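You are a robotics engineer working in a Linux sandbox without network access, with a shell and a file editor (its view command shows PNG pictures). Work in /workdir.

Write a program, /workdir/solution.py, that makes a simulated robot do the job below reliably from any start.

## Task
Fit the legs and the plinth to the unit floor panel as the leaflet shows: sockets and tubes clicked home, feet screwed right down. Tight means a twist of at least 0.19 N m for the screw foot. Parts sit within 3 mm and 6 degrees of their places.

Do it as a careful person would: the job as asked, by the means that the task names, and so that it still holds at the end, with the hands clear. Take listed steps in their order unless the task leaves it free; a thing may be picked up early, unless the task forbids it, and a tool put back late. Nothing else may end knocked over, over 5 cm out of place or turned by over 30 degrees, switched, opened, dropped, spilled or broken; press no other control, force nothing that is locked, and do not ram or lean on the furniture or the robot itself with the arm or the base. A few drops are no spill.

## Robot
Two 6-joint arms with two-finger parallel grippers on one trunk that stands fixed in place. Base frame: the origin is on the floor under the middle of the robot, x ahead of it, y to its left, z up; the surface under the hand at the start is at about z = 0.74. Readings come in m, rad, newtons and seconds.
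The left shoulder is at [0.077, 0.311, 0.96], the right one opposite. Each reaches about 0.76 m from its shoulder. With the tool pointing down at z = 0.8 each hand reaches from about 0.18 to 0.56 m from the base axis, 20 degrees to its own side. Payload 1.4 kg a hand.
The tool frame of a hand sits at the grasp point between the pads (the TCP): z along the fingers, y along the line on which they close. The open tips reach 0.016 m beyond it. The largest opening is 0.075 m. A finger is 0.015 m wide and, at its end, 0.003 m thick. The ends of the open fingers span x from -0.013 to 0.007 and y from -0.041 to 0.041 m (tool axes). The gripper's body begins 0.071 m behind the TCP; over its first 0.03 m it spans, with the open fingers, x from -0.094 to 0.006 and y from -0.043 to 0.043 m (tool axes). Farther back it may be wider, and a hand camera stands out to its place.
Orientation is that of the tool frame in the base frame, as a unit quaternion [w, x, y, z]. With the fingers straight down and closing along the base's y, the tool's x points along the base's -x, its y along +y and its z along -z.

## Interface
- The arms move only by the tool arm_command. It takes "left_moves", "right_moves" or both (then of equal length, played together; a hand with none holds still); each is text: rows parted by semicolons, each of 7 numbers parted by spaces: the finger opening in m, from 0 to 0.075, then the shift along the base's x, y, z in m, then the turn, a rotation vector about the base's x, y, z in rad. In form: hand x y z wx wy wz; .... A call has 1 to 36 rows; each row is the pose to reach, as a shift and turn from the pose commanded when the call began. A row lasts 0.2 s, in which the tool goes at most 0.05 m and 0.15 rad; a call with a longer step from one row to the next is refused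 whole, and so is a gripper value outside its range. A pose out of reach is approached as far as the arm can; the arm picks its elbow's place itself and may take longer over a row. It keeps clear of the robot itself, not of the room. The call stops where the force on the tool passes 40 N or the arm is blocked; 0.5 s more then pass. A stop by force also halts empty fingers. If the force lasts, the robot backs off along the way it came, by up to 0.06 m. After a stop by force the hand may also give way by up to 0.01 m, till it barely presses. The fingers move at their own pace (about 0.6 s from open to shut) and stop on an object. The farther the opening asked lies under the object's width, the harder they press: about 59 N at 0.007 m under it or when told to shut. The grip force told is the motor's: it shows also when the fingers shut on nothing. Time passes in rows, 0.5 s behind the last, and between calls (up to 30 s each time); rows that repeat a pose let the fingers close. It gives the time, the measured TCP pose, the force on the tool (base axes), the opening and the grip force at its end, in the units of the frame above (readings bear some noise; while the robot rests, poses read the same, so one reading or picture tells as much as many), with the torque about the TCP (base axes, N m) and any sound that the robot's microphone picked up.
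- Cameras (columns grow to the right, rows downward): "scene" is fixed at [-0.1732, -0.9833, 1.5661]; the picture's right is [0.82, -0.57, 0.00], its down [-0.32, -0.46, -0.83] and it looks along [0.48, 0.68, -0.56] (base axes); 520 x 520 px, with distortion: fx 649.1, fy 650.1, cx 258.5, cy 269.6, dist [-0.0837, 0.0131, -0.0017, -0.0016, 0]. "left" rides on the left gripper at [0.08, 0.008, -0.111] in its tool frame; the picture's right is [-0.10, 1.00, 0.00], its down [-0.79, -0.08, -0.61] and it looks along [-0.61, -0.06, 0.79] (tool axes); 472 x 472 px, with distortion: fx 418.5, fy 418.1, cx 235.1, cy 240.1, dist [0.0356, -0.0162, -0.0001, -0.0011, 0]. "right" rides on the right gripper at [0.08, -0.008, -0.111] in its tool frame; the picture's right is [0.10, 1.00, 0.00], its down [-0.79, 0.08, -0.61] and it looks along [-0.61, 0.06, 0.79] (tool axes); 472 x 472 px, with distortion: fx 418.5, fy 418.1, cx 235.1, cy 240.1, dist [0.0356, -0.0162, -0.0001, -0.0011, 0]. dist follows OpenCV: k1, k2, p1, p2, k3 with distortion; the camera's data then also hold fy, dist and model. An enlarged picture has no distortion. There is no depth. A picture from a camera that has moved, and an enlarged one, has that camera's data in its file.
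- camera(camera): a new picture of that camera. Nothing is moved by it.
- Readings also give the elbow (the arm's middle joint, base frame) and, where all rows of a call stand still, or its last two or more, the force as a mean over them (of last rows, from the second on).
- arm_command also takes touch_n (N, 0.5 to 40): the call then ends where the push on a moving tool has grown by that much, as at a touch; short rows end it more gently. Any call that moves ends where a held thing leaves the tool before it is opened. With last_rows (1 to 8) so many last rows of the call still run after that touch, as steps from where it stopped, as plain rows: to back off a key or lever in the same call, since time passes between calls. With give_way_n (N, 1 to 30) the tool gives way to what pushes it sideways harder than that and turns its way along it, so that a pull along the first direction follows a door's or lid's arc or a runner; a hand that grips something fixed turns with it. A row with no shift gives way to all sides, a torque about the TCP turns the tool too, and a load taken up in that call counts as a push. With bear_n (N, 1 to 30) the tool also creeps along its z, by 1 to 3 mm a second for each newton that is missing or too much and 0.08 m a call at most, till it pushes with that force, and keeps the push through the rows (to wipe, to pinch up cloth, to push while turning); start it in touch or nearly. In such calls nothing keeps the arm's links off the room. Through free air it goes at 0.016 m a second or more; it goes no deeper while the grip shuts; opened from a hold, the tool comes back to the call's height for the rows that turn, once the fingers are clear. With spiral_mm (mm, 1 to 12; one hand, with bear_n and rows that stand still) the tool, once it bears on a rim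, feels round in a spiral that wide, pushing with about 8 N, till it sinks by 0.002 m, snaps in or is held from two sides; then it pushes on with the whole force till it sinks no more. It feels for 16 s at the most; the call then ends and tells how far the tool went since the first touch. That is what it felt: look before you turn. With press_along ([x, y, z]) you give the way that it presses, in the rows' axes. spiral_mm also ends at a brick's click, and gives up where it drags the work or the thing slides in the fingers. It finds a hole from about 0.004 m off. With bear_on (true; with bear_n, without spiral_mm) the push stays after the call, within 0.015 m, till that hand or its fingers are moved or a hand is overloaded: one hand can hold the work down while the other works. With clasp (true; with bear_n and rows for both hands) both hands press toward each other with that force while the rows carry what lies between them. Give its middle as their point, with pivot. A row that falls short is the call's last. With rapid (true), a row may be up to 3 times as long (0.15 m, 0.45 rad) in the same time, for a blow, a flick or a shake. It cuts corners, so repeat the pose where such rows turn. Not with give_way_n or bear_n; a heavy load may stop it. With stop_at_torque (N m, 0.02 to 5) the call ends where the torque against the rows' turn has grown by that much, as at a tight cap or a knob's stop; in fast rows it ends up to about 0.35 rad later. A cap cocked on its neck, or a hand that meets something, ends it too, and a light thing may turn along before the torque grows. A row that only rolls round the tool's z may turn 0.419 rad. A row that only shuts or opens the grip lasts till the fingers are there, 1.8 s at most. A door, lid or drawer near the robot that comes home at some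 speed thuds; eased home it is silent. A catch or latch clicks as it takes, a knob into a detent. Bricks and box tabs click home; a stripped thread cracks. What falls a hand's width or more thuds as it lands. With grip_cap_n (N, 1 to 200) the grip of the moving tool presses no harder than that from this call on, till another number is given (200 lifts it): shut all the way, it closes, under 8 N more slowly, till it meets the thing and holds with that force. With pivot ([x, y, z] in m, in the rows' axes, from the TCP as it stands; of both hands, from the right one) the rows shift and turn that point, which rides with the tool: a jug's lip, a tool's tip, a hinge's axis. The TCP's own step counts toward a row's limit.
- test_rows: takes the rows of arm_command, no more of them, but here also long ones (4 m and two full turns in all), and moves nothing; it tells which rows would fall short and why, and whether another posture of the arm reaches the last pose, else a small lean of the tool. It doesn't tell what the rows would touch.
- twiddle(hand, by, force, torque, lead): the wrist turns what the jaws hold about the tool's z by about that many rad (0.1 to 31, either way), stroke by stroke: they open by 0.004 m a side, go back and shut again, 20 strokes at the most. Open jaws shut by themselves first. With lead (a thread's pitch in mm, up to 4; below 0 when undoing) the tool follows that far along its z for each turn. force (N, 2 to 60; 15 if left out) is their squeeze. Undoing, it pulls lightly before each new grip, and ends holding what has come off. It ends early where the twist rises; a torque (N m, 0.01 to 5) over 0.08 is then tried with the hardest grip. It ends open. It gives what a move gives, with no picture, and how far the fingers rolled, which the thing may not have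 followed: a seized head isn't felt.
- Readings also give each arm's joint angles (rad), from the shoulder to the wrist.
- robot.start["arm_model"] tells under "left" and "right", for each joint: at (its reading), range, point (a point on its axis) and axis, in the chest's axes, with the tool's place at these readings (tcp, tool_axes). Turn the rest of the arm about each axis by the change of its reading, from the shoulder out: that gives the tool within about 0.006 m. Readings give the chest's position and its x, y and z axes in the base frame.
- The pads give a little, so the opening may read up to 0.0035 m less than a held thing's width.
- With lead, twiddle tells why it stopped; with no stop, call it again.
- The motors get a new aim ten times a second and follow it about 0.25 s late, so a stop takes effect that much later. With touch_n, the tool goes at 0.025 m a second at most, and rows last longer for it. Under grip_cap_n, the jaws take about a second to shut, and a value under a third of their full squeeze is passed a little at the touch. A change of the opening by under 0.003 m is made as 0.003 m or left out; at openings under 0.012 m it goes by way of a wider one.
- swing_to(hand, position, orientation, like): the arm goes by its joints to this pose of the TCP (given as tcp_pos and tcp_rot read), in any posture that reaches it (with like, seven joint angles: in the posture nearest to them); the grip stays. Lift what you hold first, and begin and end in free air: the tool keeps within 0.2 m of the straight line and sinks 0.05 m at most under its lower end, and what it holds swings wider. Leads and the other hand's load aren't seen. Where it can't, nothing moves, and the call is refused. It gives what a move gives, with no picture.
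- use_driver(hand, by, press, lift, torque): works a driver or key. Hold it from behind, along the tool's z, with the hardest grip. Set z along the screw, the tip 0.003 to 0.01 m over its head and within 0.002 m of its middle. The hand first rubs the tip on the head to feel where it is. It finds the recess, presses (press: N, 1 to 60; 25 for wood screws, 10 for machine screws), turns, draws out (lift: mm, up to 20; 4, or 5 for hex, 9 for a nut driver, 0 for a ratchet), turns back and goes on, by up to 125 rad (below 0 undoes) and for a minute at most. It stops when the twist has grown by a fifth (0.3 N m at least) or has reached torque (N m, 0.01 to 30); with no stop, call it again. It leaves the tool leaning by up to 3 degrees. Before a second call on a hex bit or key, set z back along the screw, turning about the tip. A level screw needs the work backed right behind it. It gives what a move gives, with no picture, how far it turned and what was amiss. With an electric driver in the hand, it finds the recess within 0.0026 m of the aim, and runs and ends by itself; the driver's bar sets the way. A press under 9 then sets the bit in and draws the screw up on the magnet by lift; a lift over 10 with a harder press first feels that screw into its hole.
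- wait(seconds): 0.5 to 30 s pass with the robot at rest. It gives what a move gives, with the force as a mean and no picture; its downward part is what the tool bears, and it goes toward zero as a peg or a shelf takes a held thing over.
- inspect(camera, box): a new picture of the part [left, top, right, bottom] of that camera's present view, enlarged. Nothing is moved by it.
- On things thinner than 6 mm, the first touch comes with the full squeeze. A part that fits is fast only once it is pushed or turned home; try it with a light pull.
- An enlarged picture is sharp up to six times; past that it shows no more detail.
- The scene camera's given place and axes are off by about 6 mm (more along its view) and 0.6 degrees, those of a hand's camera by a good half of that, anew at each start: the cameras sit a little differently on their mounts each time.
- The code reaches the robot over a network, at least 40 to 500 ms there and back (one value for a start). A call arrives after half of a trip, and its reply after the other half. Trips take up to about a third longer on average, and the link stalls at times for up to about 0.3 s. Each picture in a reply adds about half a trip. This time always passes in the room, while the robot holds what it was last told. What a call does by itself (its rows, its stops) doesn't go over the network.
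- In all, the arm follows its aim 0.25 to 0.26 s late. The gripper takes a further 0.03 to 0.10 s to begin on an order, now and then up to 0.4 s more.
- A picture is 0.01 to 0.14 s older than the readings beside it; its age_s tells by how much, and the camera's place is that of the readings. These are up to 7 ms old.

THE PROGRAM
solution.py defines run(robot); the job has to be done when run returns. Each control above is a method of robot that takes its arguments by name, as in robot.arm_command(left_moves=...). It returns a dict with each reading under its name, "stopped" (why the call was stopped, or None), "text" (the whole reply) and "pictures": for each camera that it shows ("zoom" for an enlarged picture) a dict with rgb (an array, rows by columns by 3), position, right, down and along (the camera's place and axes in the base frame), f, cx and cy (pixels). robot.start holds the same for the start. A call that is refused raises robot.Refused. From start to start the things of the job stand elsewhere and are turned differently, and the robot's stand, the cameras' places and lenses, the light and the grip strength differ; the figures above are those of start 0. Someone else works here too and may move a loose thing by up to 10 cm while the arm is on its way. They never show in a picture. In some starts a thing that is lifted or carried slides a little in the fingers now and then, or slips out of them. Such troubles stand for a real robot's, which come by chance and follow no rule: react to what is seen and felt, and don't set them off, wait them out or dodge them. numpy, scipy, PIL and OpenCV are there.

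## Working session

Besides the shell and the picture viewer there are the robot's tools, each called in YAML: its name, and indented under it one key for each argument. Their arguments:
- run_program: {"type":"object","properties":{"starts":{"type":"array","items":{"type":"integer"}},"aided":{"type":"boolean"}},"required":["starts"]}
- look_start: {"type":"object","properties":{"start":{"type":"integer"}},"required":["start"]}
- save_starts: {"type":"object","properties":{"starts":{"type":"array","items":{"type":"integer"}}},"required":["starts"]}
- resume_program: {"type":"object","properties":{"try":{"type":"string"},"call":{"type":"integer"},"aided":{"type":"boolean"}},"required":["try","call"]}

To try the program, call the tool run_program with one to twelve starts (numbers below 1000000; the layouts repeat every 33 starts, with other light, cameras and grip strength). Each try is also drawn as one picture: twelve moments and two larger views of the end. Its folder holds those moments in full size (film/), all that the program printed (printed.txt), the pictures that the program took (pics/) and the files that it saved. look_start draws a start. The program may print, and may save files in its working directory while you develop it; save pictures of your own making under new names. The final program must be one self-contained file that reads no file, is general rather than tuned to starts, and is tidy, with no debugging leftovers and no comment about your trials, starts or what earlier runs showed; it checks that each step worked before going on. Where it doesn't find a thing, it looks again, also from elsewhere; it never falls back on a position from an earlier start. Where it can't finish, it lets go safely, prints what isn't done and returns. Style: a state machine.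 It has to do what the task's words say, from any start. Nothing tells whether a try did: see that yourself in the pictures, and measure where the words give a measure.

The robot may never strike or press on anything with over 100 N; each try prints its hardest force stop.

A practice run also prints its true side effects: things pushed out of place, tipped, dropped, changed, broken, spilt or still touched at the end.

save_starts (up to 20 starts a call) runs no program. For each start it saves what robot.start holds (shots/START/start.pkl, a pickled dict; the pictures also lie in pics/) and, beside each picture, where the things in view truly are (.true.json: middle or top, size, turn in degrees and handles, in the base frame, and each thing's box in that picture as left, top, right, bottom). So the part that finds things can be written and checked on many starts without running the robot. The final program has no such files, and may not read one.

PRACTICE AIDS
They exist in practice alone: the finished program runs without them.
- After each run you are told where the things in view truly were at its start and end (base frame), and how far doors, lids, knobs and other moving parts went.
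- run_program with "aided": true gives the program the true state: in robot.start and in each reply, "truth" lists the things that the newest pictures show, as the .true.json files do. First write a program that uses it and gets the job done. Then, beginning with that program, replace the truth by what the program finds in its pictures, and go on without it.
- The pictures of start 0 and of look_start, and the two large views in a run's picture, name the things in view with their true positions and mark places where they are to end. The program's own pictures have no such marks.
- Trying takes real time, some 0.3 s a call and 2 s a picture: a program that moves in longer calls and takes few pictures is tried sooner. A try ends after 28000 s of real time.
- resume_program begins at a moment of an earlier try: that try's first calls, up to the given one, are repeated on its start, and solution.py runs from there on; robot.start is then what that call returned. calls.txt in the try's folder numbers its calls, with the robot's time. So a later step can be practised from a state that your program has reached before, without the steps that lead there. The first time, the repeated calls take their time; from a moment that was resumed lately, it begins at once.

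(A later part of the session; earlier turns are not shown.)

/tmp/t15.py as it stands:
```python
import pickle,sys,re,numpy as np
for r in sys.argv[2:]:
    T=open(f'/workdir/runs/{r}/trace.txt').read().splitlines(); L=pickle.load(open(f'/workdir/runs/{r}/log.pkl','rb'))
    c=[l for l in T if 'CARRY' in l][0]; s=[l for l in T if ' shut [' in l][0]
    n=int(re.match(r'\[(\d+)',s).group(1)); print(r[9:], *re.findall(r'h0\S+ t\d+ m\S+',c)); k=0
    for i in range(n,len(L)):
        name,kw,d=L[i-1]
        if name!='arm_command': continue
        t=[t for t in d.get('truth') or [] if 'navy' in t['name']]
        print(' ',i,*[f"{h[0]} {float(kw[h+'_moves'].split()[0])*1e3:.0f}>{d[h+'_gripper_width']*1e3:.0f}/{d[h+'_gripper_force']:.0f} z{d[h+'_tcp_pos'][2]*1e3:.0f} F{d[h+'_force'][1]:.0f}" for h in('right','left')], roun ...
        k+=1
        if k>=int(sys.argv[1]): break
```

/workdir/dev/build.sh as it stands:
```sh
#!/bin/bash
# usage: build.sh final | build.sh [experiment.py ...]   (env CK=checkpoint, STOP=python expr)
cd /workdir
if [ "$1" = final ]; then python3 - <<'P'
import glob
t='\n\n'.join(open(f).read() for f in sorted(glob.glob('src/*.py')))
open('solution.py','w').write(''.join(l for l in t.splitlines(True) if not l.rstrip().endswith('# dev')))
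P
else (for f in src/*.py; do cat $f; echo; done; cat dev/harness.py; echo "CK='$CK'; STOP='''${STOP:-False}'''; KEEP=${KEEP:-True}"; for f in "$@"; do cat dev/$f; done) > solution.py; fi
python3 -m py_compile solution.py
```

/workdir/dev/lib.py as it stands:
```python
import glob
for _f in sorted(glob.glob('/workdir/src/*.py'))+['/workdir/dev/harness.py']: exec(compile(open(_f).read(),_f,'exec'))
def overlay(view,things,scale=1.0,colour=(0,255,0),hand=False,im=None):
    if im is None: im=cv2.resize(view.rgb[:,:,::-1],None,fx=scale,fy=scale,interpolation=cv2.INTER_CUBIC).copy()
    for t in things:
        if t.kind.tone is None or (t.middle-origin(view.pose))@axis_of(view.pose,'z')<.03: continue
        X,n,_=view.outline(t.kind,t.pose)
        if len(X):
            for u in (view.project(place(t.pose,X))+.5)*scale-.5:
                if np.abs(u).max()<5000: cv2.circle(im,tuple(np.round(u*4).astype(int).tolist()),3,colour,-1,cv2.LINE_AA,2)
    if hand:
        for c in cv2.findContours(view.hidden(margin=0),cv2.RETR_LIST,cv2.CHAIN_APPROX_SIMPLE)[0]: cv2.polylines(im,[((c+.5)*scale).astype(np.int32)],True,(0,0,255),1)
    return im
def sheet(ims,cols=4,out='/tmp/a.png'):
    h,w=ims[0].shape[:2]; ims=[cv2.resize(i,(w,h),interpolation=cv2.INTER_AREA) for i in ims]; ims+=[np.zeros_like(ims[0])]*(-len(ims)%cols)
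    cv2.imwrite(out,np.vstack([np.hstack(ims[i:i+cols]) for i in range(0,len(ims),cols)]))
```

```bash
cd /workdir && cat src/80_plinth.py
```

```text
# ---------------------------------------------------------------- hanging the plinth

PINS = np.array([(-0.105, -0.0095, 0.0263), (0.105, -0.0095, 0.0263)])
PIN_DEPTH = 0.0137
PLINTH_WEIGHT = 3.5
PINCH, ASKEW, TOO_ASKEW = 12, 38 * DEG, 48 * DEG
CLIP_LEEWAY = 36 * DEG
PLINTH_SKIN = np.column_stack(grid(np.linspace(-0.15, 0.15, 31), (0, 0.016), (0.003, 0.03, 0.06, 0.12)))
STAND_FRONT = np.column_stack(grid((-0.07, 0, 0.07), [-0.028], [0.005]))
EYE = np.array([(0, 0.037, 0.016)])
LEG = Kind("leg", "black", SOCKET.pieces[1:] + [Drum(16, 40, 116), Drum(27.2, 115.3, 128.8, foot=(0.2, 0.2), crown=(7, 1.6))])


def sight_plinth(rig, view, start, pivot, held=False):
    """The Fit of the plinth from among starts around a pose. One that is held is also sought where it may have slid to."""
    shifts = np.column_stack(grid((0, -0.01, 0.01), (0, -0.004, 0.004, -0.008, 0.008), (0, -0.005, 0.005)))
    others = [leg for leg in rig.fitted() if norm(leg.middle - origin(view.pose)) < norm(pivot - origin(view.pose)) + 0.2]
    fits = [Fit([view], PLINTH, start @ shift(*by), [0.004] * 3 + [0.015] * 3, (8, 5, 3, 2), others, pivot) for by in shifts]
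    fit = max(fits, key=lambda fit: fit.matched - (norm(between(start, fit.pose)[:3]) / 0.004) ** 2)
    if held and fit.share < 0.55:
        slid = max((Fit([view], PLINTH, twisted(start @ shift(x, 0, z), np.r_[[0] * 5, turn], pivot), [0.006] * 3 + [0.04] * 3,
                        (20, 12, 8, 5, 3, 2), others, pivot)
                    for x, z, turn in zip(*grid((-0.01, 0, 0.01), np.arange(-0.048, 0.001, 0.012), (-0.08, 0, 0.08)))),
                   key=lambda fit: fit.matched)
        say("  slid?", (between(start, slid.pose) * 1e3).round(0), slid.matched, round(slid.share, 2), "near", fit.matched, round(fit.share, 2))  # dev
        fit = slid if slid.share > 0.55 and slid.matched > fit.matched + 20 else fit
    say("  board", view.arm.name, (between(start, fit.pose) * 1e3).round(0), fit.matched, round(fit.share, 2))  # dev
    keep("board" + view.arm.name[0], view, [Thing(PLINTH, fit.pose)])  # dev
    return fit


def sight_leg(rig, views, hole):
    """The Fit of the leg at that hole."""
    base, clip = rig.seat(SOCKET, hole), rig.fitted(CLIP, hole)[0]
    others = [part for part in rig.fitted() if part.seat[1] != hole and part.seat[1] > 1] + [clip]
    leg = best_fit(views, LEG, base, [0.003, 0.003, 0.002, 0.008, 0.008, 0], others, place(clip.pose, EYE)[0])
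    say("  leg", hole, (between(base, leg.pose) * 1e3).round(1), leg.matched, round(leg.share, 2))  # dev
    keep(f"leg{hole}", views[0], [Thing(LEG, leg.pose)])  # dev
    return leg


def peer_at_clip(rig, hole, facing=np.zeros(3)):
    """A close picture of the clip at that hole."""
    around = np.column_stack(grid((-0.012, 0.012), (0.03, 0.042), (0.005, 0.02, 0.035)))
    points = place(rig.seat(CLIP, hole), np.vstack([around, [(0, 0, 0.115), (0, -0.035, -0.02)]]))
    return rig.peer(points, (0.2, 0.3), facing)


def turn_of(rig, clip):
    return heading(inverse(rig.seat(*clip.seat)) @ clip.pose)


def eye_offsets(rig):
    """How far each clip's eye is off its place, along the panel's axes."""
    return np.array([place(spin("z", turn_of(rig, rig.fitted(CLIP, hole)[0])), EYE)[0] for hole in (0, 1)]) - EYE


def worst_turn(rig):
    """The turn of the clip that is farther off its place."""
    return max((turn_of(rig, clip) for clip in rig.fitted(CLIP)), key=abs)


def sight_clip(rig, clip):
    """Takes the clip's turn on its tube from a close look. What is unclear or unexpected is looked at from other sides too."""
    hole, facing, votes = clip.seat[1], np.zeros(3), np.zeros(60)
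    others = rig.fitted(TUBE) + rig.fitted(FOOT) + [Thing(BRACKETS, plinth.pose) for plinth in rig.loose(PLINTH)]
    for convincing in (60, 42, 30):
        view = peer_at_clip(rig, hole, facing)
        facing = axis_of(spin("z", 140 * DEG) @ view.pose, "z") * (1, 1, 0)
        views = [view, rig.look(view.arm, clip.middle, 0.11)]
        leg = sight_leg(rig, views, hole)
        if leg.share < 0.35:
            continue
        ring = leg.pose @ inverse(rig.seat(SOCKET, hole)) @ clip.pose
        fits = [Fit(views[1:], CLIP, ring @ spin("z", turn * DEG), [0.0005] * 3 + [0, 0, 0.05], (10, 6, 3, 2), others,
                    origin(ring)) for turn in range(0, 360, 6)]
        matched = np.array([fit.matched + 4 * (fit is fits[0]) for fit in fits])
        votes += matched - np.median(matched)
        turn = heading(inverse(ring) @ fits[np.argmax(votes)].pose)
        say("  clip", hole, round((turn_of(rig, clip) + turn) / DEG, 1), votes.max(), votes[0], np.median(matched))  # dev
        keep(f"clip{hole}", views[1], [Thing(CLIP, fits[np.argmax(votes)].pose)])  # dev
        if votes.max() > (12 if abs(turn) < 12 * DEG else convincing):
            clip.pose = clip.pose @ spin("z", turn)
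            verdict(rig, view.arm, clip)  # dev
            return
    if not votes.any():
        raise Setback("the legs are not where they were")


def blocks_clips(rig, plinth):
    """Whether the plinth stands where the eyes go as the clips are turned to their places."""
    eyes = [place(rig.seat(*clip.seat) @ spin("z", np.linspace(0, turn_of(rig, clip), 12)), EYE)[:, 0] for clip in rig.fitted(CLIP)]
    return room_around(np.vstack(eyes), 0.008, [Thing(BRACKETS, plinth.pose)]) < 0.004


def parking(rig):
    """A pose beside the plinth's seat, at which its pins are clear of the clips' way back."""
    return rig.seat(PLINTH, 0) @ shift(np.copysign(0.027, worst_turn(rig)))


def turn_clip(rig, clip):
    """Reaches down past the foot and turns the clip toward its place, as far as one grip allows. Returns the arm used."""
    rises, hole, turn = (LIFT, 0.06, 0.1), clip.seat[1], turn_of(rig, clip)
    for (tilt, opening), most in itertools.product(((59, 0.068), (56, 0.064), (54, 0.06)), np.array([70, 50, 35, 22, 12]) * DEG):
        grips = spin("z", np.arange(0, 360, 3) * DEG) @ across(0.017, [tilt], 0.042)[0] @ shift(z=-0.002)
        by = np.clip(-turn, -most, most)
        poses = clip.pose @ spin("z", np.linspace(0, by, 6))
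        checks = list(itertools.product(poses[[0, -1]], rises)) + [(pose, 0.0) for pose in poses[1:-1]]
        costs = np.array([sum(effort(arm, pose @ grips, rise, rig.obstacles(clip) + [Thing(CLIP, pose)], opening, spare=0.6)
                              for pose, rise in checks) for arm in rig.arms])
        if np.isfinite(costs).any():
            break
    else:
        raise Setback("the clip cannot be reached")
    hand, best = np.unravel_index(np.argmin(costs), costs.shape)
    arm, grip = rig.arms[hand], grips[best]
    say("  TURN CLIP", hole, arm.name, round(by / DEG), "of", round(turn / DEG), opening, tilt, round(costs.min()))  # dev
    arm.opening = opening
    rig.travel(arm, arm.solve(way_out(clip.pose @ grip, rises[-1])[1])[0])
    leg, top = sight_leg(rig, [rig.look(arm)], hole), shift(z=0.12)
    if leg.share > 0.35:
        rig.place_panel(moved(rig.panel.pose, origin(leg.pose @ top) - origin(rig.seat(SOCKET, hole) @ top)))
    reach_for(rig, arm, clip.pose @ grip)
    rig.set_jaws({arm: 0.0}, GENTLE)
    say("  shut", round(arm.width, 4), (between(clip.pose @ grip, arm.tool) * 1e3).round(1), arm.force)  # dev
    if abs(arm.width - 0.0415) < 0.004:
        clip.pose = clip.pose @ spin("z", swivel(rig, arm, clip, grip, 0.0, by, 4 * DEG)[0])
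    let_go(rig, arm, opening, rises[-1])
    return arm


def look_at_plinth(rig, plinth):
    """Takes the plinth's pose from a wide view."""
    points = place(plinth.pose, np.column_stack(grid(np.linspace(-0.16, 0.16, 7), (-0.02,), (0.01, 0.06, 0.13))))
    relocate(rig, rig.peer(points, (0.3, 0.42), axis_of(plinth.pose, "y")), plinth)


def pin_miss(rig, view, hole, plinth):
    """How far the pin at that hole is off its place, along the panel's axes, if the plinth stands on the panel; or None."""
    views = [view, rig.look(view.arm, place(rig.seat(PLINTH, 0), PINS * (1.1, 3, 2.4))[hole], 0.15)]
    leg = sight_leg(rig, views, hole)
    seat = leg.pose @ shift(*-HOLES[hole]) @ PLINTH_SEAT
    start = seat @ shift(*place(inverse(rig.seat(PLINTH, 0)), origin(plinth.pose)[None])[0] * (1, 1, 0))
    board = best_fit(views, PLINTH, start, [0.002, 0.002, 0, 0.006, 0.006, 0.006], rig.fitted(), place(start, PINS)[hole])
    miss = (place(inverse(seat) @ board.pose, PINS) - PINS)[hole]
    say("  pin", hole, view.arm.name, (miss * 1e3).round(1), (between(seat, board.pose)[3:] / DEG).round(1), board.matched, round(board.share, 2))  # dev
    keep(f"pin{hole}", views[1], [Thing(PLINTH, board.pose), Thing(LEG, leg.pose)])  # dev
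    verdict(rig, view.arm, Thing(PLINTH, rig.seat(PLINTH, 0)))  # dev
    return miss if leg.share > 0.28 and board.share > 0.45 else None


def sight_pin(rig, hole, plinth):
    """A close picture of the leg at that hole with the plinth's end behind it, and the pin's miss in it.

    What is unclear, or shows the pin beside its eye, is looked at from other places too.
    """
    points = np.array([(0.15, -0.003, z) for z in (0.01, 0.05, 0.09, 0.12)] + [(0.13, -0.003, 0.003), (0.12, -0.003, 0.12),
                      (0.105, -0.0465, 0.135), (0.105, -0.08, 0.005), (0.135, -0.0465, 0.005)]) * (2 * hole - 1, 1, 1)
    for aside in (0.0, 1.0, -0.5):
        facing = rig.panel.pose[:3, :3] @ (aside * (1 - 2 * hole), 1, 0)
        view = rig.peer(place(rig.seat(PLINTH, 0), points), (0.22, 0.34), facing)
        miss = pin_miss(rig, view, hole, plinth)
        if miss is not None and abs(miss[1]) < 0.0045:
            return view, miss
    raise Setback("the plinth is not at its seat", plinth.middle)


def pinch(skew, shallower=0.0):
    """For fingers askew on an end of the plinth: how far they reach past its corner, how much of its length lies
    between them, and their width."""
    overlap = 0.021 - 0.007 * skew - shallower
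    bite = (overlap + 0.016 * np.sin(skew)) / np.cos(skew)
    return overlap, bite, 0.016 * np.cos(skew) + bite * np.sin(skew)


def skew_of(grip):
    return np.arcsin(min(abs(grip[0, 1]), 0.9))


def grips_at_end(side):
    """Grips on one end of the plinth, by styles and skews, with their widths and drawbacks. Askew, a hand reaches farther."""
    heights, tilts = (column[:, None] for column in grid([0.07, 0.08, 0.09, 0.105, 0.118], np.arange(40, 90, 4) * DEG))
    skews = np.arange(0, 61, 5) * DEG + 0 * tilts
    overlap, bite, widths = pinch(skews)
    poses = (shift(side * (0.15 - bite / 2), 0.008, heights) @ spin("z", np.pi / 2 + side * (np.pi / 2 - skews))
             @ shift(overlap / 2) @ pointing(0, tilts) @ shift(0.011, 0, -0.0165))
    return poses, widths, 2.5 * skews ** 2 + 50 * np.maximum(skews - 50 * DEG, 0) ** 2 + 18 * np.maximum(heights - 0.09, 0)


def grips_on_top(places=(0,), drawback=2):
    places, turns, tilts = (column[:, None] for column in grid(places, [0, np.pi], np.arange(-20, 61, 5) * DEG))
    poses = shift(places, 0.008, 0.104) @ pointing(turns, tilts) @ shift(*-PAD)
    return poses, np.full(tilts.shape, 0.016), drawback + tilts ** 2 / 2


def blindness(arm, grips):
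    """The share of the nearest pin and leg that lies outside the picture of a hand with these grips."""
    points = np.array([(0.105, -0.0095, z) for z in (0.015, 0.03, 0.05)] + [(0.105, y, 0.05) for y in (-0.03, -0.05, -0.07)])
    seen = place(inverse(grips @ arm.mount), points * (-arm.side, 1, 1))
    return np.mean(np.any(np.abs(seen[..., :2]) > 0.54 * seen[..., 2:], -1), -1)


def easiest_hold(arm, family, start, way, end, things):
    """The cost of the easiest grip of a family, that grip at each pose of the way, and its width at the start.

    Where one skew does not suit both the start and the end, the hand swivels on the plinth as it goes.
    """
    poses, spans, drawbacks = family
    taking, leaving = (drawbacks + effort(arm, pose @ poses, 0.0, things + [Thing(PLINTH, pose)], spans + 0.014, 0, 0.6)
                       for pose in (start, end))
    taking = taking + 15 * np.maximum(-0.85 - arm.solve(start @ poses)[0][..., 2], 0) ** 2
    leaving = leaving + 8 * np.maximum(-0.65 - arm.solve(way[-1] @ poses)[0][..., 2], 0) ** 2
    swivels = np.abs(np.subtract.outer(*[np.arange(poses.shape[1])] * 2))
    costs = taking[:, :, None] + (leaving + 2 * blindness(arm, poses) * swivels.any())[:, None] + 0.3 * swivels + (swivels > 0)
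    for best in np.argsort(costs, None)[:min(np.isfinite(costs).sum(), 200)]:
        style, first, last = np.unravel_index(best, costs.shape)
        grips = blend(poses[style, first], poses[style, last], np.linspace(0, 1, len(way)))
        joints, room = arm.solve(way @ grips)
        if room.min() > 0.02 and clearance(arm, joints, things, spans[style, first]).min() > 0.002:
            return costs.flat[best], grips, spans[style, first]
    return np.inf, None, None


def plinth_room(poses, things):
    """How far the plinth keeps from the things at each pose."""
    return room_around(place(poses, np.vstack([PLINTH_SKIN, BRACKETS.corners[::4]])), 0, things)


def plinth_way(start, end, things, heights):
    """Poses that lead from over one pose of the plinth to over another, at the lowest height that the things allow."""
    for height in heights:
        first, last = (moved(pose, (height - pose[2, 3]) * UP) for pose in (start, end))
        way = np.concatenate([first[None], glide(first, last, 0.02)])
        if plinth_room(way, [thing for thing in things if thing.kind is FOOT]).min() > 0.003:
            break
    return way


class Carry:
    """The easiest way for one of the teams of hands to bring the plinth from one pose to another, and the doing of it.

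    Teams that are named slide it; otherwise it is lifted. grips: each hand's pose on the plinth.
    trim: by how much the hands are told to go beyond, so that they get there.
    """

    def __init__(self, rig, start, end, final=False, teams=None):
        self.rig, self.goal, self.final, self.lifted, self.trim = rig, end, final, not teams, np.zeros(6)
        things = [thing for thing in rig.things if thing.kind is not PLINTH]
        heights = [start[2, 3] + 0.003] if teams else [TABLE + 0.068, TABLE + 0.17]
        self.way = plinth_way(start, end @ shift(y=0.012 * final), things, heights)
        right, left = rig.arms
        options = [{arm: easiest_hold(arm, family, start, self.way, end, things) for arm, family in team.items()} for team in
                   teams or ({right: grips_at_end(1), left: grips_at_end(-1)}, {right: grips_on_top()}, {left: grips_on_top()})]
        costs = [sum(hold[0] for hold in option.values()) for option in options]
        self.cost, self.holds = min(costs), options[np.argmin(costs)]
        self.plinth, self.grips = None, {}

    @property
    def hazard(self):
        """What it costs beyond the effort to lift the plinth with hands that sit askew."""
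        skews = np.array([skew_of(grips[0]) if self.cost < np.inf else 0.0 for _, grips, _ in self.holds.values()])
        return 20 * max(norm(skews) - ASKEW, 0) + 6 * (skews.max() > TOO_ASKEW)
< truncated lines 263-324 >
... = sight_plinth(rig, view, plinth.pose, origin(tool))
            if fit.share < 0.4:
                raise Setback("the plinth is not where it was", plinth.middle)
            tools[arm] = moved(tool, origin(fit.pose @ grips[0]) - origin(tool))
        for arm, tool in tools.items():
            rig.slide(arm, way_out(tool, 0)[1], tool, step=0.008)
            arm.push = np.zeros(6)
            for within in (0.002, 0.006):
                rig.settle(arm, tool, within)
        missed = [arm for arm, tool in tools.items() if norm(origin(arm.tool - tool)) > 0.012]
        if not missed:
            rig.set_jaws({arm: (width + 0.008) * (skew_of(grips[0]) > ASKEW) for arm, (_, grips, width) in self.holds.items()}, squeeze)
            missed = [arm for arm, (_, _, width) in self.holds.items()
                      if not arm.opening and not max(0.012, width - 0.012) < arm.width < width + 0.01]
        say("  shut", [(round(arm.width, 4), round(float(self.holds[arm][2]), 4), (between(tools[arm], arm.tool) * 1e3).round(0)) for arm in tools])  # dev
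        self.know(start)
        for arm in missed:
            arm.failures.append(tools[arm])
        if missed:
            self.let_go()
            raise Setback("the plinth was missed", plinth.middle)
        self.go(start, bearing=0)
        say("  clasped", [(round(arm.width, 4), (between(tools[arm], arm.tool) * 1e3).round(0)) for arm in tools])  # dev
        for arm in tools:
            arm.load, arm.held_width = Thing(PLINTH, inverse(self.grips[arm])), 0.016
        if any(arm.opening for arm in tools):
            self.go(start, bearing=0)

    def take(self, plinth):
        start = plinth.pose
        self.grasp(plinth, PINCH if len(self.holds) > 1 else FIRM)
        self.go(start)
        verdict(self.rig, self.rig.arms[0], Thing(PLINTH, self.pose))  # dev
        self.go(moved(start, 0.015 * UP), self.way[0], step=0.006)
        self.follow(0.008)

    def follow(self, step):
        """Takes the plinth along the way, and looks at it where it may have shifted in the fingers."""
        for k, pose in enumerate(self.way[1:]):
            self.go(pose, step=step, grips={arm: grips[k + 1] @ inverse(grips[k]) @ self.grips[arm]
                                            for arm, (_, grips, _) in self.holds.items()})
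            say("  carried", [round(arm.width, 4) for arm in self.grips], (between(pose, self.pose) * 1e3).round(0))  # dev
            if len(self.grips) > 1 and (not self.lifted or abs(self.pose[2, 3] - pose[2, 3]) > 0.007 or k == len(self.way) - 2):
                self.look()

    def slide(self, plinth):
        """Draws the plinth along, bearing it without lifting it, and leaves it upright wherever it has got to."""
        start = plinth.pose
        self.grasp(plinth, PINCH)
        try:
            self.go(self.way[0])
            self.follow(0.003)
            self.go(self.way[-1], step=0.003)
            self.go(shift(*origin(self.pose)[:2], start[2, 3] - 0.003) @ spin("z", heading(self.pose)), step=0.004, bearing=0)
        finally:
            plinth.pose = shift(*origin(plinth.pose)[:2], start[2, 3]) @ spin("z", heading(plinth.pose))
            self.let_go()

    def let_go(self):
        for arm in self.grips:
            arm.load, arm.push = None, np.zeros(6)
        self.rig.move({arm: arm.joints for arm in self.grips})
        self.rig.set_jaws({arm: min(max(arm.width, 0.016) + 0.016, OPEN) for arm in self.grips})
        for arm in self.grips:
            arm.push = None
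            self.rig.slide(arm, way_out(arm.tool, 0)[1], step=0.008)

    def look(self):
        """Takes from a picture of each pin how the hands have the plinth. Returns the holes, views and Fits that showed it."""
        rig, start, seen = self.rig, self.pose, []
        for hole in (0, 1):
            try:
                view = rig.look(rig.arms[1 - hole]) if len(self.grips) > 1 else peer_at_clip(rig, hole)
            except Setback:
                continue
            board = sight_plinth(rig, view, start, place(start, PINS)[hole], held=True)
            if board.share > 0.4:
                seen.append((hole, view, board))
        if seen:
            self.know(blend(seen[0][2].pose, seen[-1][2].pose, [0.5])[0])
        return seen

    def lower(self, rest):
        """Stands the plinth at a pose, by a way that keeps its pins over the clips, and lets go."""
        height = max(self.pose[2, 3], rest[2, 3] + PIN_DEPTH + HOVER)
        self.go(moved(self.pose, (height - self.pose[2, 3]) * UP), step=0.006)
        self.settle(moved(rest, (height - rest[2, 3]) * UP), 0.003)
        self.settle(moved(rest, 0.008 * UP), 0.002)
        self.go(moved(rest, -0.003 * UP), step=0.004, bearing=0)
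        self.plinth.pose = moved(rest, (origin(self.pose) - origin(rest)) * (1, 1, 0))
        self.let_go()

    def sight(self):
        """Looks at both pins and legs. Returns the mouths of the eyes, as the hands' readings have them."""
        rig, seen = self.rig, self.look()
        if not seen:
            raise Setback("the plinth has shifted in the fingers", self.plinth.middle)
        eyes = np.array([place(rig.fitted(CLIP, hole)[0].pose, EYE)[0] for hole in (0, 1)])
        slopes = self.goal[:3, :3] @ np.eye(5)[[(0, 1, 2), (0, 3, 4)],]
        normal, pull = np.diag(np.array([0.002] + [0.005] * 4) ** -2), np.zeros(5)
        for hole, view, board in seen:
            leg, ray = sight_leg(rig, [view], hole), unit(eyes[hole] - origin(view.pose))
            if leg.share > 0.35:
                miss = (place(leg.pose @ inverse(rig.seat(SOCKET, hole)), eyes) - eyes
                        - place(board.pose, PINS) + place(self.pose, PINS))[hole]
                weight = slopes[hole].T @ inverse(board.doubt + leg.doubt + np.eye(3) * 0.0004 ** 2 + np.outer(ray, ray) * 0.005 ** 2)
                normal, pull = normal + weight @ slopes[hole], pull + weight @ miss
        say("  eyes", (np.linalg.solve(normal, pull) * 1e3).round(1), (np.sqrt(np.diag(inverse(normal))) * 1e3).round(1), "pins off", (((place(self.pose, PINS) - eyes - slopes @ np.linalg.solve(normal, pull)) @ self.goal[:3, :3]) * 1e3).round(1).tolist())  # dev
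        verdict(rig, seen[0][1].arm, Thing(PLINTH, rig.seat(PLINTH, 0)))  # dev
        return eyes + slopes @ np.linalg.solve(normal, pull)

    def over(self, points, offsets):
        """The upright pose that has the pins at the points, each off by so much along the panel's axes."""
        first, second = points + np.array(offsets) @ self.goal[:3, :3].T
        along = unit(second - first)
        return (shift(*(first + second) / 2) @ spin("z", np.arctan2(along[1], along[0])) @ spin("y", -np.arcsin(along[2]))
                @ shift(*-PINS.mean(0)))

    def misses(self, eyes):
        """How far the pins' tips are off the mouths of the eyes, along the panel's axes."""
        return (place(self.pose, PINS) - eyes) @ self.goal[:3, :3]

    def swing(self, eyes, offsets, holes):
        """Turns the clips at these holes so that their eyes follow pins with these offsets, which are thereby used up."""
        before = eye_offsets(self.rig)
        for hole in holes:
            sine = np.clip((before[hole, 0] + offsets[hole, 0]) / EYE[0, 1], -0.8, 0.8)
            self.rig.fitted(CLIP, hole)[0].pose = self.rig.seat(CLIP, hole) @ spin("z", -np.arcsin(sine))
            offsets[hole, 0] = 0.0
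        eyes += (eye_offsets(self.rig) - before) @ self.goal[:3, :3].T

    def draw(self, pose):
        """Takes the plinth to the pose with a pin in its eye. It goes by steps, rising in each, so that no clip is weighed down."""
        start = self.pose
        count = int(abs((origin(pose) - origin(start)) @ self.goal[:3, 0]) / 0.005)
        if count:
            stops = [moved(pose, share * (origin(start) - origin(pose)) * (1, 1, 0)) for share in np.linspace(1, 0, count + 1)]
            self.go(*[moved(stop, rise * UP) for pair in zip(stops, stops[1:]) for stop, rise in zip(pair, (-0.002, 0.002))], step=0.002)

    def hang(self):
        """Dabs each pin on its eye until it sinks in. Returns the mouths of the eyes.

        The eye that is farther off its place comes first, and is then drawn along by its pin. The plinth draws near by
        steps, since its face would turn a clip that it brushed.
        """
        self.settle(moved(self.goal @ shift(y=0.012), (PIN_DEPTH + HOVER + 0.005) * UP), 0.003)
        eyes, offsets = self.sight(), np.zeros((2, 3))
        sunk, searches = np.zeros(2, bool), [Search(0.0018, 0.002) for _ in PINS]
        for attempt in range(10):
            lead = int(np.argmax(np.abs(eye_offsets(self.rig)[:, 0]) - sunk))
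            apart = ((eyes[1] - eyes[0]) @ self.goal[:3, 0] - norm(PINS[1] - PINS[0])) * (2 * lead - 1)
            both = abs(apart) < 0.003 and not sunk.any()
            offsets[lead, :2] = searches[lead].best() - (both * apart / 2, 0)
            offsets[1 - lead, 0] = offsets[lead, 0] + apart
            if not sunk.any():
                offsets[1 - lead, 1] = 0.0 if both else 0.004
            offsets[:, 2] = np.where(sunk, -0.008, 0.007)
            self.swing(eyes, offsets, np.flatnonzero(sunk))
            if sunk.any():
                self.draw(self.over(eyes, offsets + np.outer(~sunk, (0, 0.003, 0.002))))
            elif attempt % 2 == 0:
                self.settle(self.over(eyes, offsets + (0, 0.006, 0)), 0.003)
                eyes = self.sight()
            self.settle(self.over(eyes, offsets + np.outer(~sunk, (0, 0.003, 0))), 0.002)
            self.settle(self.over(eyes, offsets))
            offsets[:, 2] = np.where(sunk | both | (np.arange(2) == lead), -0.011, 0.003)
            self.go(self.over(eyes, offsets), step=0.004, bearing=PLINTH_WEIGHT * (1 - len(self.grips) / 4))
            misses = self.misses(eyes)
            sunk = (misses[:, 2] < -0.0055) & (offsets[:, 2] < 0) & (sunk | (norm(misses[:, :2]) < 0.008))
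            say("  peck", lead, (offsets[lead, :2] * 1e3).round(1), (misses * 1e3).round(1).tolist(), sunk, round(apart * 1e3, 1))  # dev
            if sunk.all():
                return eyes
            if not sunk[lead]:
                searches[lead].misses.append(misses[lead, :2])
            offsets = np.c_[misses[:, :2], np.where(sunk, -0.008, 0.007)]
            self.go(self.over(eyes, offsets), step=0.005)
        self.go(self.over(eyes, [(0, 0.003, HOVER)] * 2), step=0.005)
        raise Setback("the plinth's pins did not go in")

    def rock(self, pose):
        """Rocks the plinth on the panel, so that no pin stays jammed and no clip cocked."""
        for angle in (0.0, -0.05, 0.025, 0.0):
            self.go(pose @ spin("x", angle), step=0.004, bearing=0)

    def stand(self, eyes):
        """Centres the plinth by its pins, stands it on the panel and, if both pins are right in, lets go."""
        offsets = self.misses(eyes)
        offsets[:, 0] -= np.mean((0.8 * offsets + eye_offsets(self.rig))[:, 0])
        offsets[:, 2] = -0.011
        self.swing(eyes, offsets, (0, 1))
        truly(self, "dabbed")  # dev
        self.draw(self.over(eyes, offsets))
        self.go(self.over(eyes, offsets), step=0.002)
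        offsets[:, 2] = -PIN_DEPTH - 0.002
        self.rock(self.over(eyes, offsets))
        say("  stood", (self.misses(eyes) * 1e3).round(1).tolist())  # dev
        if self.misses(eyes)[:, 2].max() > -0.0105 and self.misses(self.sight())[:, 2].mean() > -0.0105:
            self.go(self.over(eyes, offsets * (1, 1, 0) + HOVER * UP), step=0.005)
            raise Setback("the plinth's pins have jammed")
        self.plinth.pose = self.goal
        self.let_go()
        truly(self, "free")  # dev


def poses_nearer(rig, pose):
    """Poses to which the plinth may be slid, such that a stand under it stays about in place and clear of the panel."""
    asides, turns = (column[:, None] for column in grid(np.arange(-30, 31, 15) * DEG, np.arange(-8, 9, 4) * DEG))
    lengths = np.array([0.042, 0.034, 0.026, 0.015, 0.0]) * (1.3 if pose[2, 3] < TABLE + 0.0015 else 1)
    poses = pose @ shift(lengths * np.sin(asides), -lengths * np.cos(asides)) @ spin("z", turns)
    clear = room_around(place(poses, STAND_FRONT), 0, [rig.panel]) > -0.003
    return poses[np.arange(len(poses)), np.argmax(clear, 1)][clear.any(1)]


def plan_carry(rig, plinth, slid_from):
    """The first Carry toward the plinth's seat: straight there, to a rest between the legs for a new grip, or, where
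    the hands would sit too askew to lift it, along the table to a little nearer than it first stood.

    While a clip is to be turned, the Carry leads out of its way.
    """
    final = abs(worst_turn(rig)) < CLIP_LEEWAY
    seat = rig.seat(PLINTH, 0) if final else parking(rig)
    direct, firsts = Carry(rig, plinth.pose, seat, final), []
    if direct.cost == np.inf:
        x, y, turns = grid((-0.03, 0.03), (-0.05, 0, 0.05), np.arange(-120, -59, 15) * DEG)
        rests = rig.panel.pose @ shift(x, y) @ spin("z", turns)
        firsts = [Carry(rig, plinth.pose, rest) for rest in rests[plinth_room(moved(rests, 0.005 * UP), rig.fitted()) > 0.007]]
    elif len(slid_from) < 3 and direct.hazard > 3.5:
        both = dict(zip(rig.arms, (grips_at_end(1), grips_at_end(-1))))
        firsts = [Carry(rig, plinth.pose, goal, teams=[both]) for goal in poses_nearer(rig, (slid_from + [plinth.pose])[0])]
    ways = [(first.cost * (1 if first.lifted else 0.25 + 0.2 * len(slid_from)), first, Carry(rig, first.goal, seat, final))
            for first in firsts if first.cost < np.inf]
    _, first, last = min(ways + [(0, direct, direct)], key=lambda way: way[0] + way[2].cost + way[2].hazard)
    if last.cost == np.inf:
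        raise Setback("the plinth cannot be brought to its seat")
    return first


def set_straight(rig, plinth):
    """Slides the hung plinth lengthwise with one hand, while the other watches an end."""
    families = (grips_on_top((-0.05, 0, 0.05), 0), grips_at_end(1), grips_at_end(-1))
    carry = Carry(rig, plinth.pose, plinth.pose, teams=[{arm: grips} for arm in rig.arms for grips in families])
    if carry.cost == np.inf:
        raise Setback("the plinth cannot be reached")
    holder, = carry.holds
    say("  STRAIGHT", describe(carry))  # dev
    carry.grasp(plinth, PINCH)
    try:
        hole = int(np.argmax(norm(place(plinth.pose, PINS) - (origin(holder.tool) + holder.base) / 2)))
        (view, miss), target = sight_pin(rig, hole, plinth), carry.pose
        for _ in range(10):
            if miss is None or abs(miss[0]) < 0.0008 or abs(miss[1]) > 0.005:
                break
            plinth.pose = rig.seat(PLINTH, 0) @ shift(*miss)
            target = target @ shift(-np.clip(0.7 * miss[0], -0.003, 0.003))
            carry.go(target, step=0.001, bearing=0, shove=-np.sign(miss[0]))
            miss = pin_miss(rig, rig.look(view.arm), hole, plinth)
    finally:
        carry.let_go()
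    truly(carry, "nudged")  # dev
```

```bash
cd /workdir && sed -n 262,326p src/80_plinth.py; W=200 dev/s.sh 065_start262 917 960; python3 /tmp/t15.py 24 065_start262 | cut -c1-200
```

```text
        return 20 * max(norm(skews) - ASKEW, 0) + 6 * (skews.max() > TOO_ASKEW)

    @property
    def pose(self):
        """Where the hands have the plinth."""
        marks = 0.03 * np.vstack([np.eye(3), -np.eye(3)])
        own, now = (place(np.array(tools), marks).reshape(-1, 3)
                    for tools in (list(self.grips.values()), [arm.tool for arm in self.grips]))
        pose = shift(*now.mean(0))
        pose[:3, :3] = Rotation.align_vectors(now - now.mean(0), own - own.mean(0))[0].as_matrix()
        return pose @ shift(*-own.mean(0))

    def know(self, pose):
        """Takes the grips from the plinth's pose. Between two hands it pivots in the fingers, which the hands need not follow."""
        self.plinth.pose, followed = pose, np.r_[1, 1, 1, 1, [len(self.holds) == 1] * 2]
        for arm in self.holds:
            grip = inverse(pose) @ arm.tool
            before = self.grips.get(arm, grip)
            self.grips[arm] = twisted(before, between(before, grip) * followed, origin(before))

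    def go(self, *poses, step=0.012, bearing=PLINTH_WEIGHT, shove=0.0, grips=None):
        """Takes the plinth straight from pose to pose, bearing so much of its weight, shoving it lengthwise and
        swivelling to other grips.

        So that it is not squeezed out, hands that sit askew press toward each other and shut only so far.
        """
        path = np.vstack([glide(start, end, step) for start, end in zip((self.pose,) + poses, poses)])
        path = np.array([twisted(pose, self.trim, origin(pose)) for pose in path])
        skews = {arm: max(skew_of(grip), skew_of(inverse(self.pose) @ arm.tool)) for arm, grip in (grips or self.grips).items()}
        before, self.grips = self.grips, grips or self.grips
        clasp = np.interp(max(skews.values()), (20 * DEG, 32 * DEG, ASKEW), (0, 2.2, 5))
        pads = np.array([origin(grip @ shift(*PAD)) for grip in self.grips.values()])
        for arm, inward in zip(self.grips, (pads.mean(0) - pads) / 0.13):
            if arm.load:
                arm.opening = pinch(skews[arm], 0.007)[2] * (skews[arm] > ASKEW)
            lengthwise = path[-1, :3, :3] @ (clasp * inward + (shove, 0, 0))
            arm.push = np.r_[bearing / len(self.grips) * UP + lengthwise, 0, 0, 0]
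        shares = np.linspace(0, 1, len(path) + 1)[1:]
        self.rig.move({arm: arm.solve(path @ blend(before[arm], grip, shares))[0] for arm, grip in self.grips.items()})
        if not self.lifted and any(norm(origin(arm.tool - self.pose @ grip)) > 0.018 for arm, grip in self.grips.items()):
            raise Setback("a hand slid off the plinth", self.plinth.middle)
        self.plinth.pose = self.pose

    def settle(self, pose, within=0.0012):
        """Takes the plinth to the pose and nudges it until it is there."""
        self.go(pose, step=0.006)
        for _ in range(3):
            say("  settle", (between(pose, self.pose) * 1e3).round(1), [round(arm.width, 4) for arm in self.grips])  # dev
            if norm(place(pose, PINS) - place(self.pose, PINS)).max() < within:
                break
            self.trim = np.clip(self.trim + 0.7 * between(self.pose, pose), *np.outer((-1, 1), [0.03] * 3 + [0.1] * 3))
            self.go(pose)

    def grasp(self, plinth, squeeze):
        """Takes hold of the plinth. Hands that sit askew shut only once they press toward each other."""
        rig, self.plinth, start, tools = self.rig, plinth, plinth.pose, {}
        for arm in rig.arms:
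            rig.park(arm)
        for arm, (_, grips, width) in self.holds.items():
            arm.opening, tool = min(width + 0.022, OPEN), plinth.pose @ grips[0]
            rig.travel(arm, arm.solve(way_out(tool, 0)[1])[0], alone=False)
            view = rig.look(arm)
            fit = sight_plinth(rig, view, plinth.pose, origin(tool))
            if fit.share < 0.4:
                raise Setback("the plinth is not where it was", plinth.middle)
[917 1878s]   TRUE plinth clip [-0.7 -0.3  0. ] yaw 1 tilt 0 panel [0.55, -0.106] -92.0000
[920 1889s]   relocate plinth [ 1.  1. -2.  1. -4. -1.] 173 0.7900
[920 1889s] CARRY right x0.14 h0.100 t72 m50>35 blind0.3 | left x-0.14 h0.086 t68 m40>40 blind0.3 cost 12.2 z0.75 rest
[923 1928s]   board right [  0.  -1.  -1. -13.  20.  -4.] 79 0.7700
[925 1933s]   board left [-6.  2.  1. -6. 14.  2.] 111 0.6000
[929 1941s]   shut [(0.0505, 0.0426, array([ -2.,  -1., -10.,  -3.,  21.,  -0.])), (0.0441, 0.0344, array([-0., -0., -0.,  2.,  6.,  8.]))]
[930 1943s]   clasped [(0.0509, array([ -6.,  13., -18.,  -2.,  20.,  26.])), (0.0433, array([ -4., -13.,   2.,  -6.,   4., -19.]))]
[932 1947s]   ! arm_command stopped in row 4 (right hand): the held thing left the tool; the commanded pose is now the measured one | stopped in row 4 (right hand): the held thing left the tool; the c
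[933 1949s]   carried [0.0338, 0.0376] [  4.  -9.   3. -54. -17.  46.]
[934 1949s]   board left [-9. 12. -5. 32.  5. 30.] 140 0.5600
[935 1949s]   board right [-2. 11. -6. 28. 17. 26.] 113 0.6900
[936 1953s]   carried [0.0338, 0.0369] [  1. -15.   4. -58. -13.  85.]
[937 1953s]   board left [ -2.   1.  -2.   6. -22.   8.] 149 0.6000
[938 1953s]   board right [  5.  -1.  -3.   1. -17.   9.] 112 0.6800
[939 1956s]   ! arm_command stopped in row 4 (right hand): the held thing left the tool; the commanded pose is now the measured one | stopped in row 4 (right hand): the held thing left the tool; the c
[939 1956s]   carried [0.0327, 0.0334] [  23.  -30.   27. -230.  -85.  169.]
[940 1956s]   slid? [  3.   7.  -4.  14. -27.  80.] 93 0.3800 near 68 0.2800
[940 1956s]   board left [-3. -0. -5. 20.  1.  2.] 68 0.2800
[941 1956s]   slid? [  2. -13.   4.  -8.  -5.   0.] 8 0.0500 near 7 0.0400
[941 1956s]   board right [-6.  2.  5.  1.  3.  0.] 7 0.0400
[945 1969s]   ! arm_command None | right hand out of reach, approached as far as the arm can: row 4 (row 4: the arm is stretched; short by 0.009 m and 0.017 rad)
[946 1972s] SETBACK take_plinth a hand slid off the plinth 
[948 1983s]   ! arm_command stopped in row 23 (right hand): the arm was blocked (hand on something outside); the commanded pose is now the measured one | stops so far: 1 stopped in row 23 (right hand)
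[955 1995s]   find_panel 3 [ -26.9  -10.3    0.     0.     0.  -175.6] [np.float64(0.12), np.float64(0.59)]
262 h0.100 t72 m50>35 h0.086 t68 m40>40
  929 r 51>50/0 z829 F-1 l 42>44/0 z818 F1 280 738 -44 805 -84 0  
  930 r 51>51/4 z821 F-4 l 42>43/5 z819 F6 252 732 -45 805 -84 3  
  931 r 34>45/7 z821 F-2 l 29>43/10 z819 F2 259 731 -42 805 -84 1  
  932 r 34>33/1 z843 F-0 l 29>40/6 z819 F0 274 735 -40 807 -81 2 4 (r 
  933 r 35>34/3 z844 F-4 l 29>38/9 z820 F6 273 726 -47 806 -81 2  
  936 r 35>34/3 z855 F-5 l 29>37/12 z820 F8 273 718 -68 809 -81 5  
  939 r 33>33/0 z904 F1 l 29>33/0 z816 F0 288 730 -77 806 -72 1 4 (r 
  942 r 31>33/0 z849 F-5 l 29>28/0 z856 F3 204 737 -91 805 -64 2  
  943 r 31>33/0 z834 F-3 l 29>28/0 z855 F2 204 737 -91 805 -64 2  
  944 r 49>49/0 z835 F1 l 44>44/0 z856 F3 203 735 -92 805 -64 0  Traceback (most recent call last):
  File "/tmp/t15.py", line 10, in <module>
    print(' ',i,*[f"{h[0]} {float(kw[h+'_moves'].split()[0])*1e3:.0f}>{d[h+'_gripper_width']*1e3:.0f}/{d[h+'_gripper_force']:.0f} z{d[h+'_tcp_pos'][2]*1e3:.0f} F{d[h+'_force'][1]:.0f}" for h in('right','left')], round(np.linalg.norm(np.subtract(d['left_tcp_pos'],d['right_tcp_pos']))*1e3), *(t and [round(v*1e3) for v in t[0]['centre']]+[round(t[0]['yaw']),t[0]['tilt']]), (d['stopped'] or '')[15:19], 'OOR'*('out of reach' in d['text']))
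                                  ~~^^^^^^^^^^^^
KeyError: 'left_moves'
```

```bash
cd /workdir && dev/build.sh final && wc solution.py && grep -n -E "say\(|keep\(|verdict|truly|dump|# dev|SPY|KEEP|traceback|truth|open\(" solution.py; sed -n 1,30p solution.py; python3 - <<'P'
import ast,builtins,sys
src=open('/workdir/solution.py').read()
t=ast.parse(src)
defined=set(dir(builtins))
for n in ast.walk(t):
    if isinstance(n,(ast.FunctionDef,ast.ClassDef)): defined.add(n.name)
    elif isinstance(n,ast.Name) and isinstance(n.ctx,(ast.Store,ast.Del)): defined.add(n.id)
    elif isinstance(n,ast.arg): defined.add(n.arg)
    elif isinstance(n,(ast.Import,ast.ImportFrom)):
        for a in n.names: defined.add((a.asname or a.name).split('.')[0])
    elif isinstance(n,ast.ExceptHandler) and n.name: defined.add(n.name)
used={n.id for n in ast.walk(t) if isinstance(n,ast.Name) and isinstance(n.ctx,ast.Load)}
attrs={n.attr for n in ast.walk(t) if isinstance(n,ast.Attribute)}
print('undefined',used-defined)
top=set()
for n in t.body:
    if isinstance(n,(ast.FunctionDef,ast.ClassDef)): top.add(n.name)
    if isinstance(n,ast.ClassDef):
        for m in n.body:
            if isinstance(m,ast.FunctionDef): top.add(m.name)
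    if isinstance(n,ast.Assign):
        for x in ast.walk(n):
            if isinstance(x,ast.Name) and isinstance(x.ctx,ast.Store): top.add(x.id)
    if isinstance(n,(ast.Import,ast.ImportFrom)):
        for a in n.names: top.add((a.asname or a.name).split('.')[0])
print('unused',[x for x in top-used-attrs if f'"{x}"' not in src and not x.startswith('__')])
P
```

```text
  2779  17670 143959 solution.py
134:    """Kinematics of one arm, and the gap between its readings, its commands and where it truly is.
"""Fits the legs and the plinth to the unit floor panel, in the order of the leaflet."""
import itertools
import re

import cv2
import numpy as np
from scipy.optimize import least_squares
from scipy.spatial.transform import Rotation

cv2.setNumThreads(1)
DEG = np.pi / 180
UP = np.array([0.0, 0.0, 1.0])
TABLE = 0.74
CHANCE = np.random.default_rng(0)


class Setback(Exception):
    """A step did not work; where: the place at which things are no longer as they were believed to be."""

    def __init__(self, why, where=None):
        super().__init__(why)
        self.where = where


# ---------------------------------------------------------------- poses (4 x 4, singly or stacked)

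def shift(x=0.0, y=0.0, z=0.0):
    pose = np.tile(np.eye(4), np.broadcast(x, y, z).shape + (1, 1))
    pose[..., 0, 3], pose[..., 1, 3], pose[..., 2, 3] = x, y, z
    return pose
undefined set()
unused ['ground']
```

```bash
cd /workdir && grep -n -w "ground" src/*.py dev/harness.py dev/lib.py; grep -n -A8 "def ground" src/*.py
```

```text
src/40_vision.py:30:    def ground(self, pixels, height):
src/40_vision.py:30:    def ground(self, pixels, height):
src/40_vision.py-31-        rays = np.c_[(pixels - self.centre) / self.focal, np.ones(len(pixels))] @ self.pose[:3, :3].T
src/40_vision.py-32-        return origin(self.pose) + rays * (height - self.pose[2, 3]) / np.minimum(rays[:, 2:], -0.01)
src/40_vision.py-33-
src/40_vision.py-34-    def sample(self, pixels, image=None, outside=0):
src/40_vision.py-35-        image, pixels = self.rgb if image is None else image, pixels.astype(np.float32)
src/40_vision.py-36-        return cv2.remap(image, pixels[..., 0], pixels[..., 1], cv2.INTER_LINEAR, borderValue=outside)
src/40_vision.py-37-
src/40_vision.py-38-    def tones(self, rgb):
```

```bash
cd /workdir && sed -i '30,33d' src/40_vision.py && sed -n 22,36p src/40_vision.py && dev/build.sh final && grep -c -w ground solution.py; cp solution.py cache/solution_066.py; cp -r src src_066; ls runs | sed 's/.*start//' | sort -n | uniq | tail -8
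```

```text
    def aim(self):
        self.tool = self.arm.forward(self.arm.true(self.read, self.lag))
        self.pose = self.tool @ self.arm.mount

    def project(self, points):
        seen = (points - origin(self.pose)) @ self.pose[:3, :3]
        return self.centre + self.focal * seen[..., :2] / np.maximum(seen[..., 2:], 0.01)

    def sample(self, pixels, image=None, outside=0):
        image, pixels = self.rgb if image is None else image, pixels.astype(np.float32)
        return cv2.remap(image, pixels[..., 0], pixels[..., 1], cv2.INTER_LINEAR, borderValue=outside)

    def tones(self, rgb):
        """Brightness (the table has about 1) and warmth (the table has about 0, wood 0.45) of colours.

0
320
324
326
328
329
334
349
382
```

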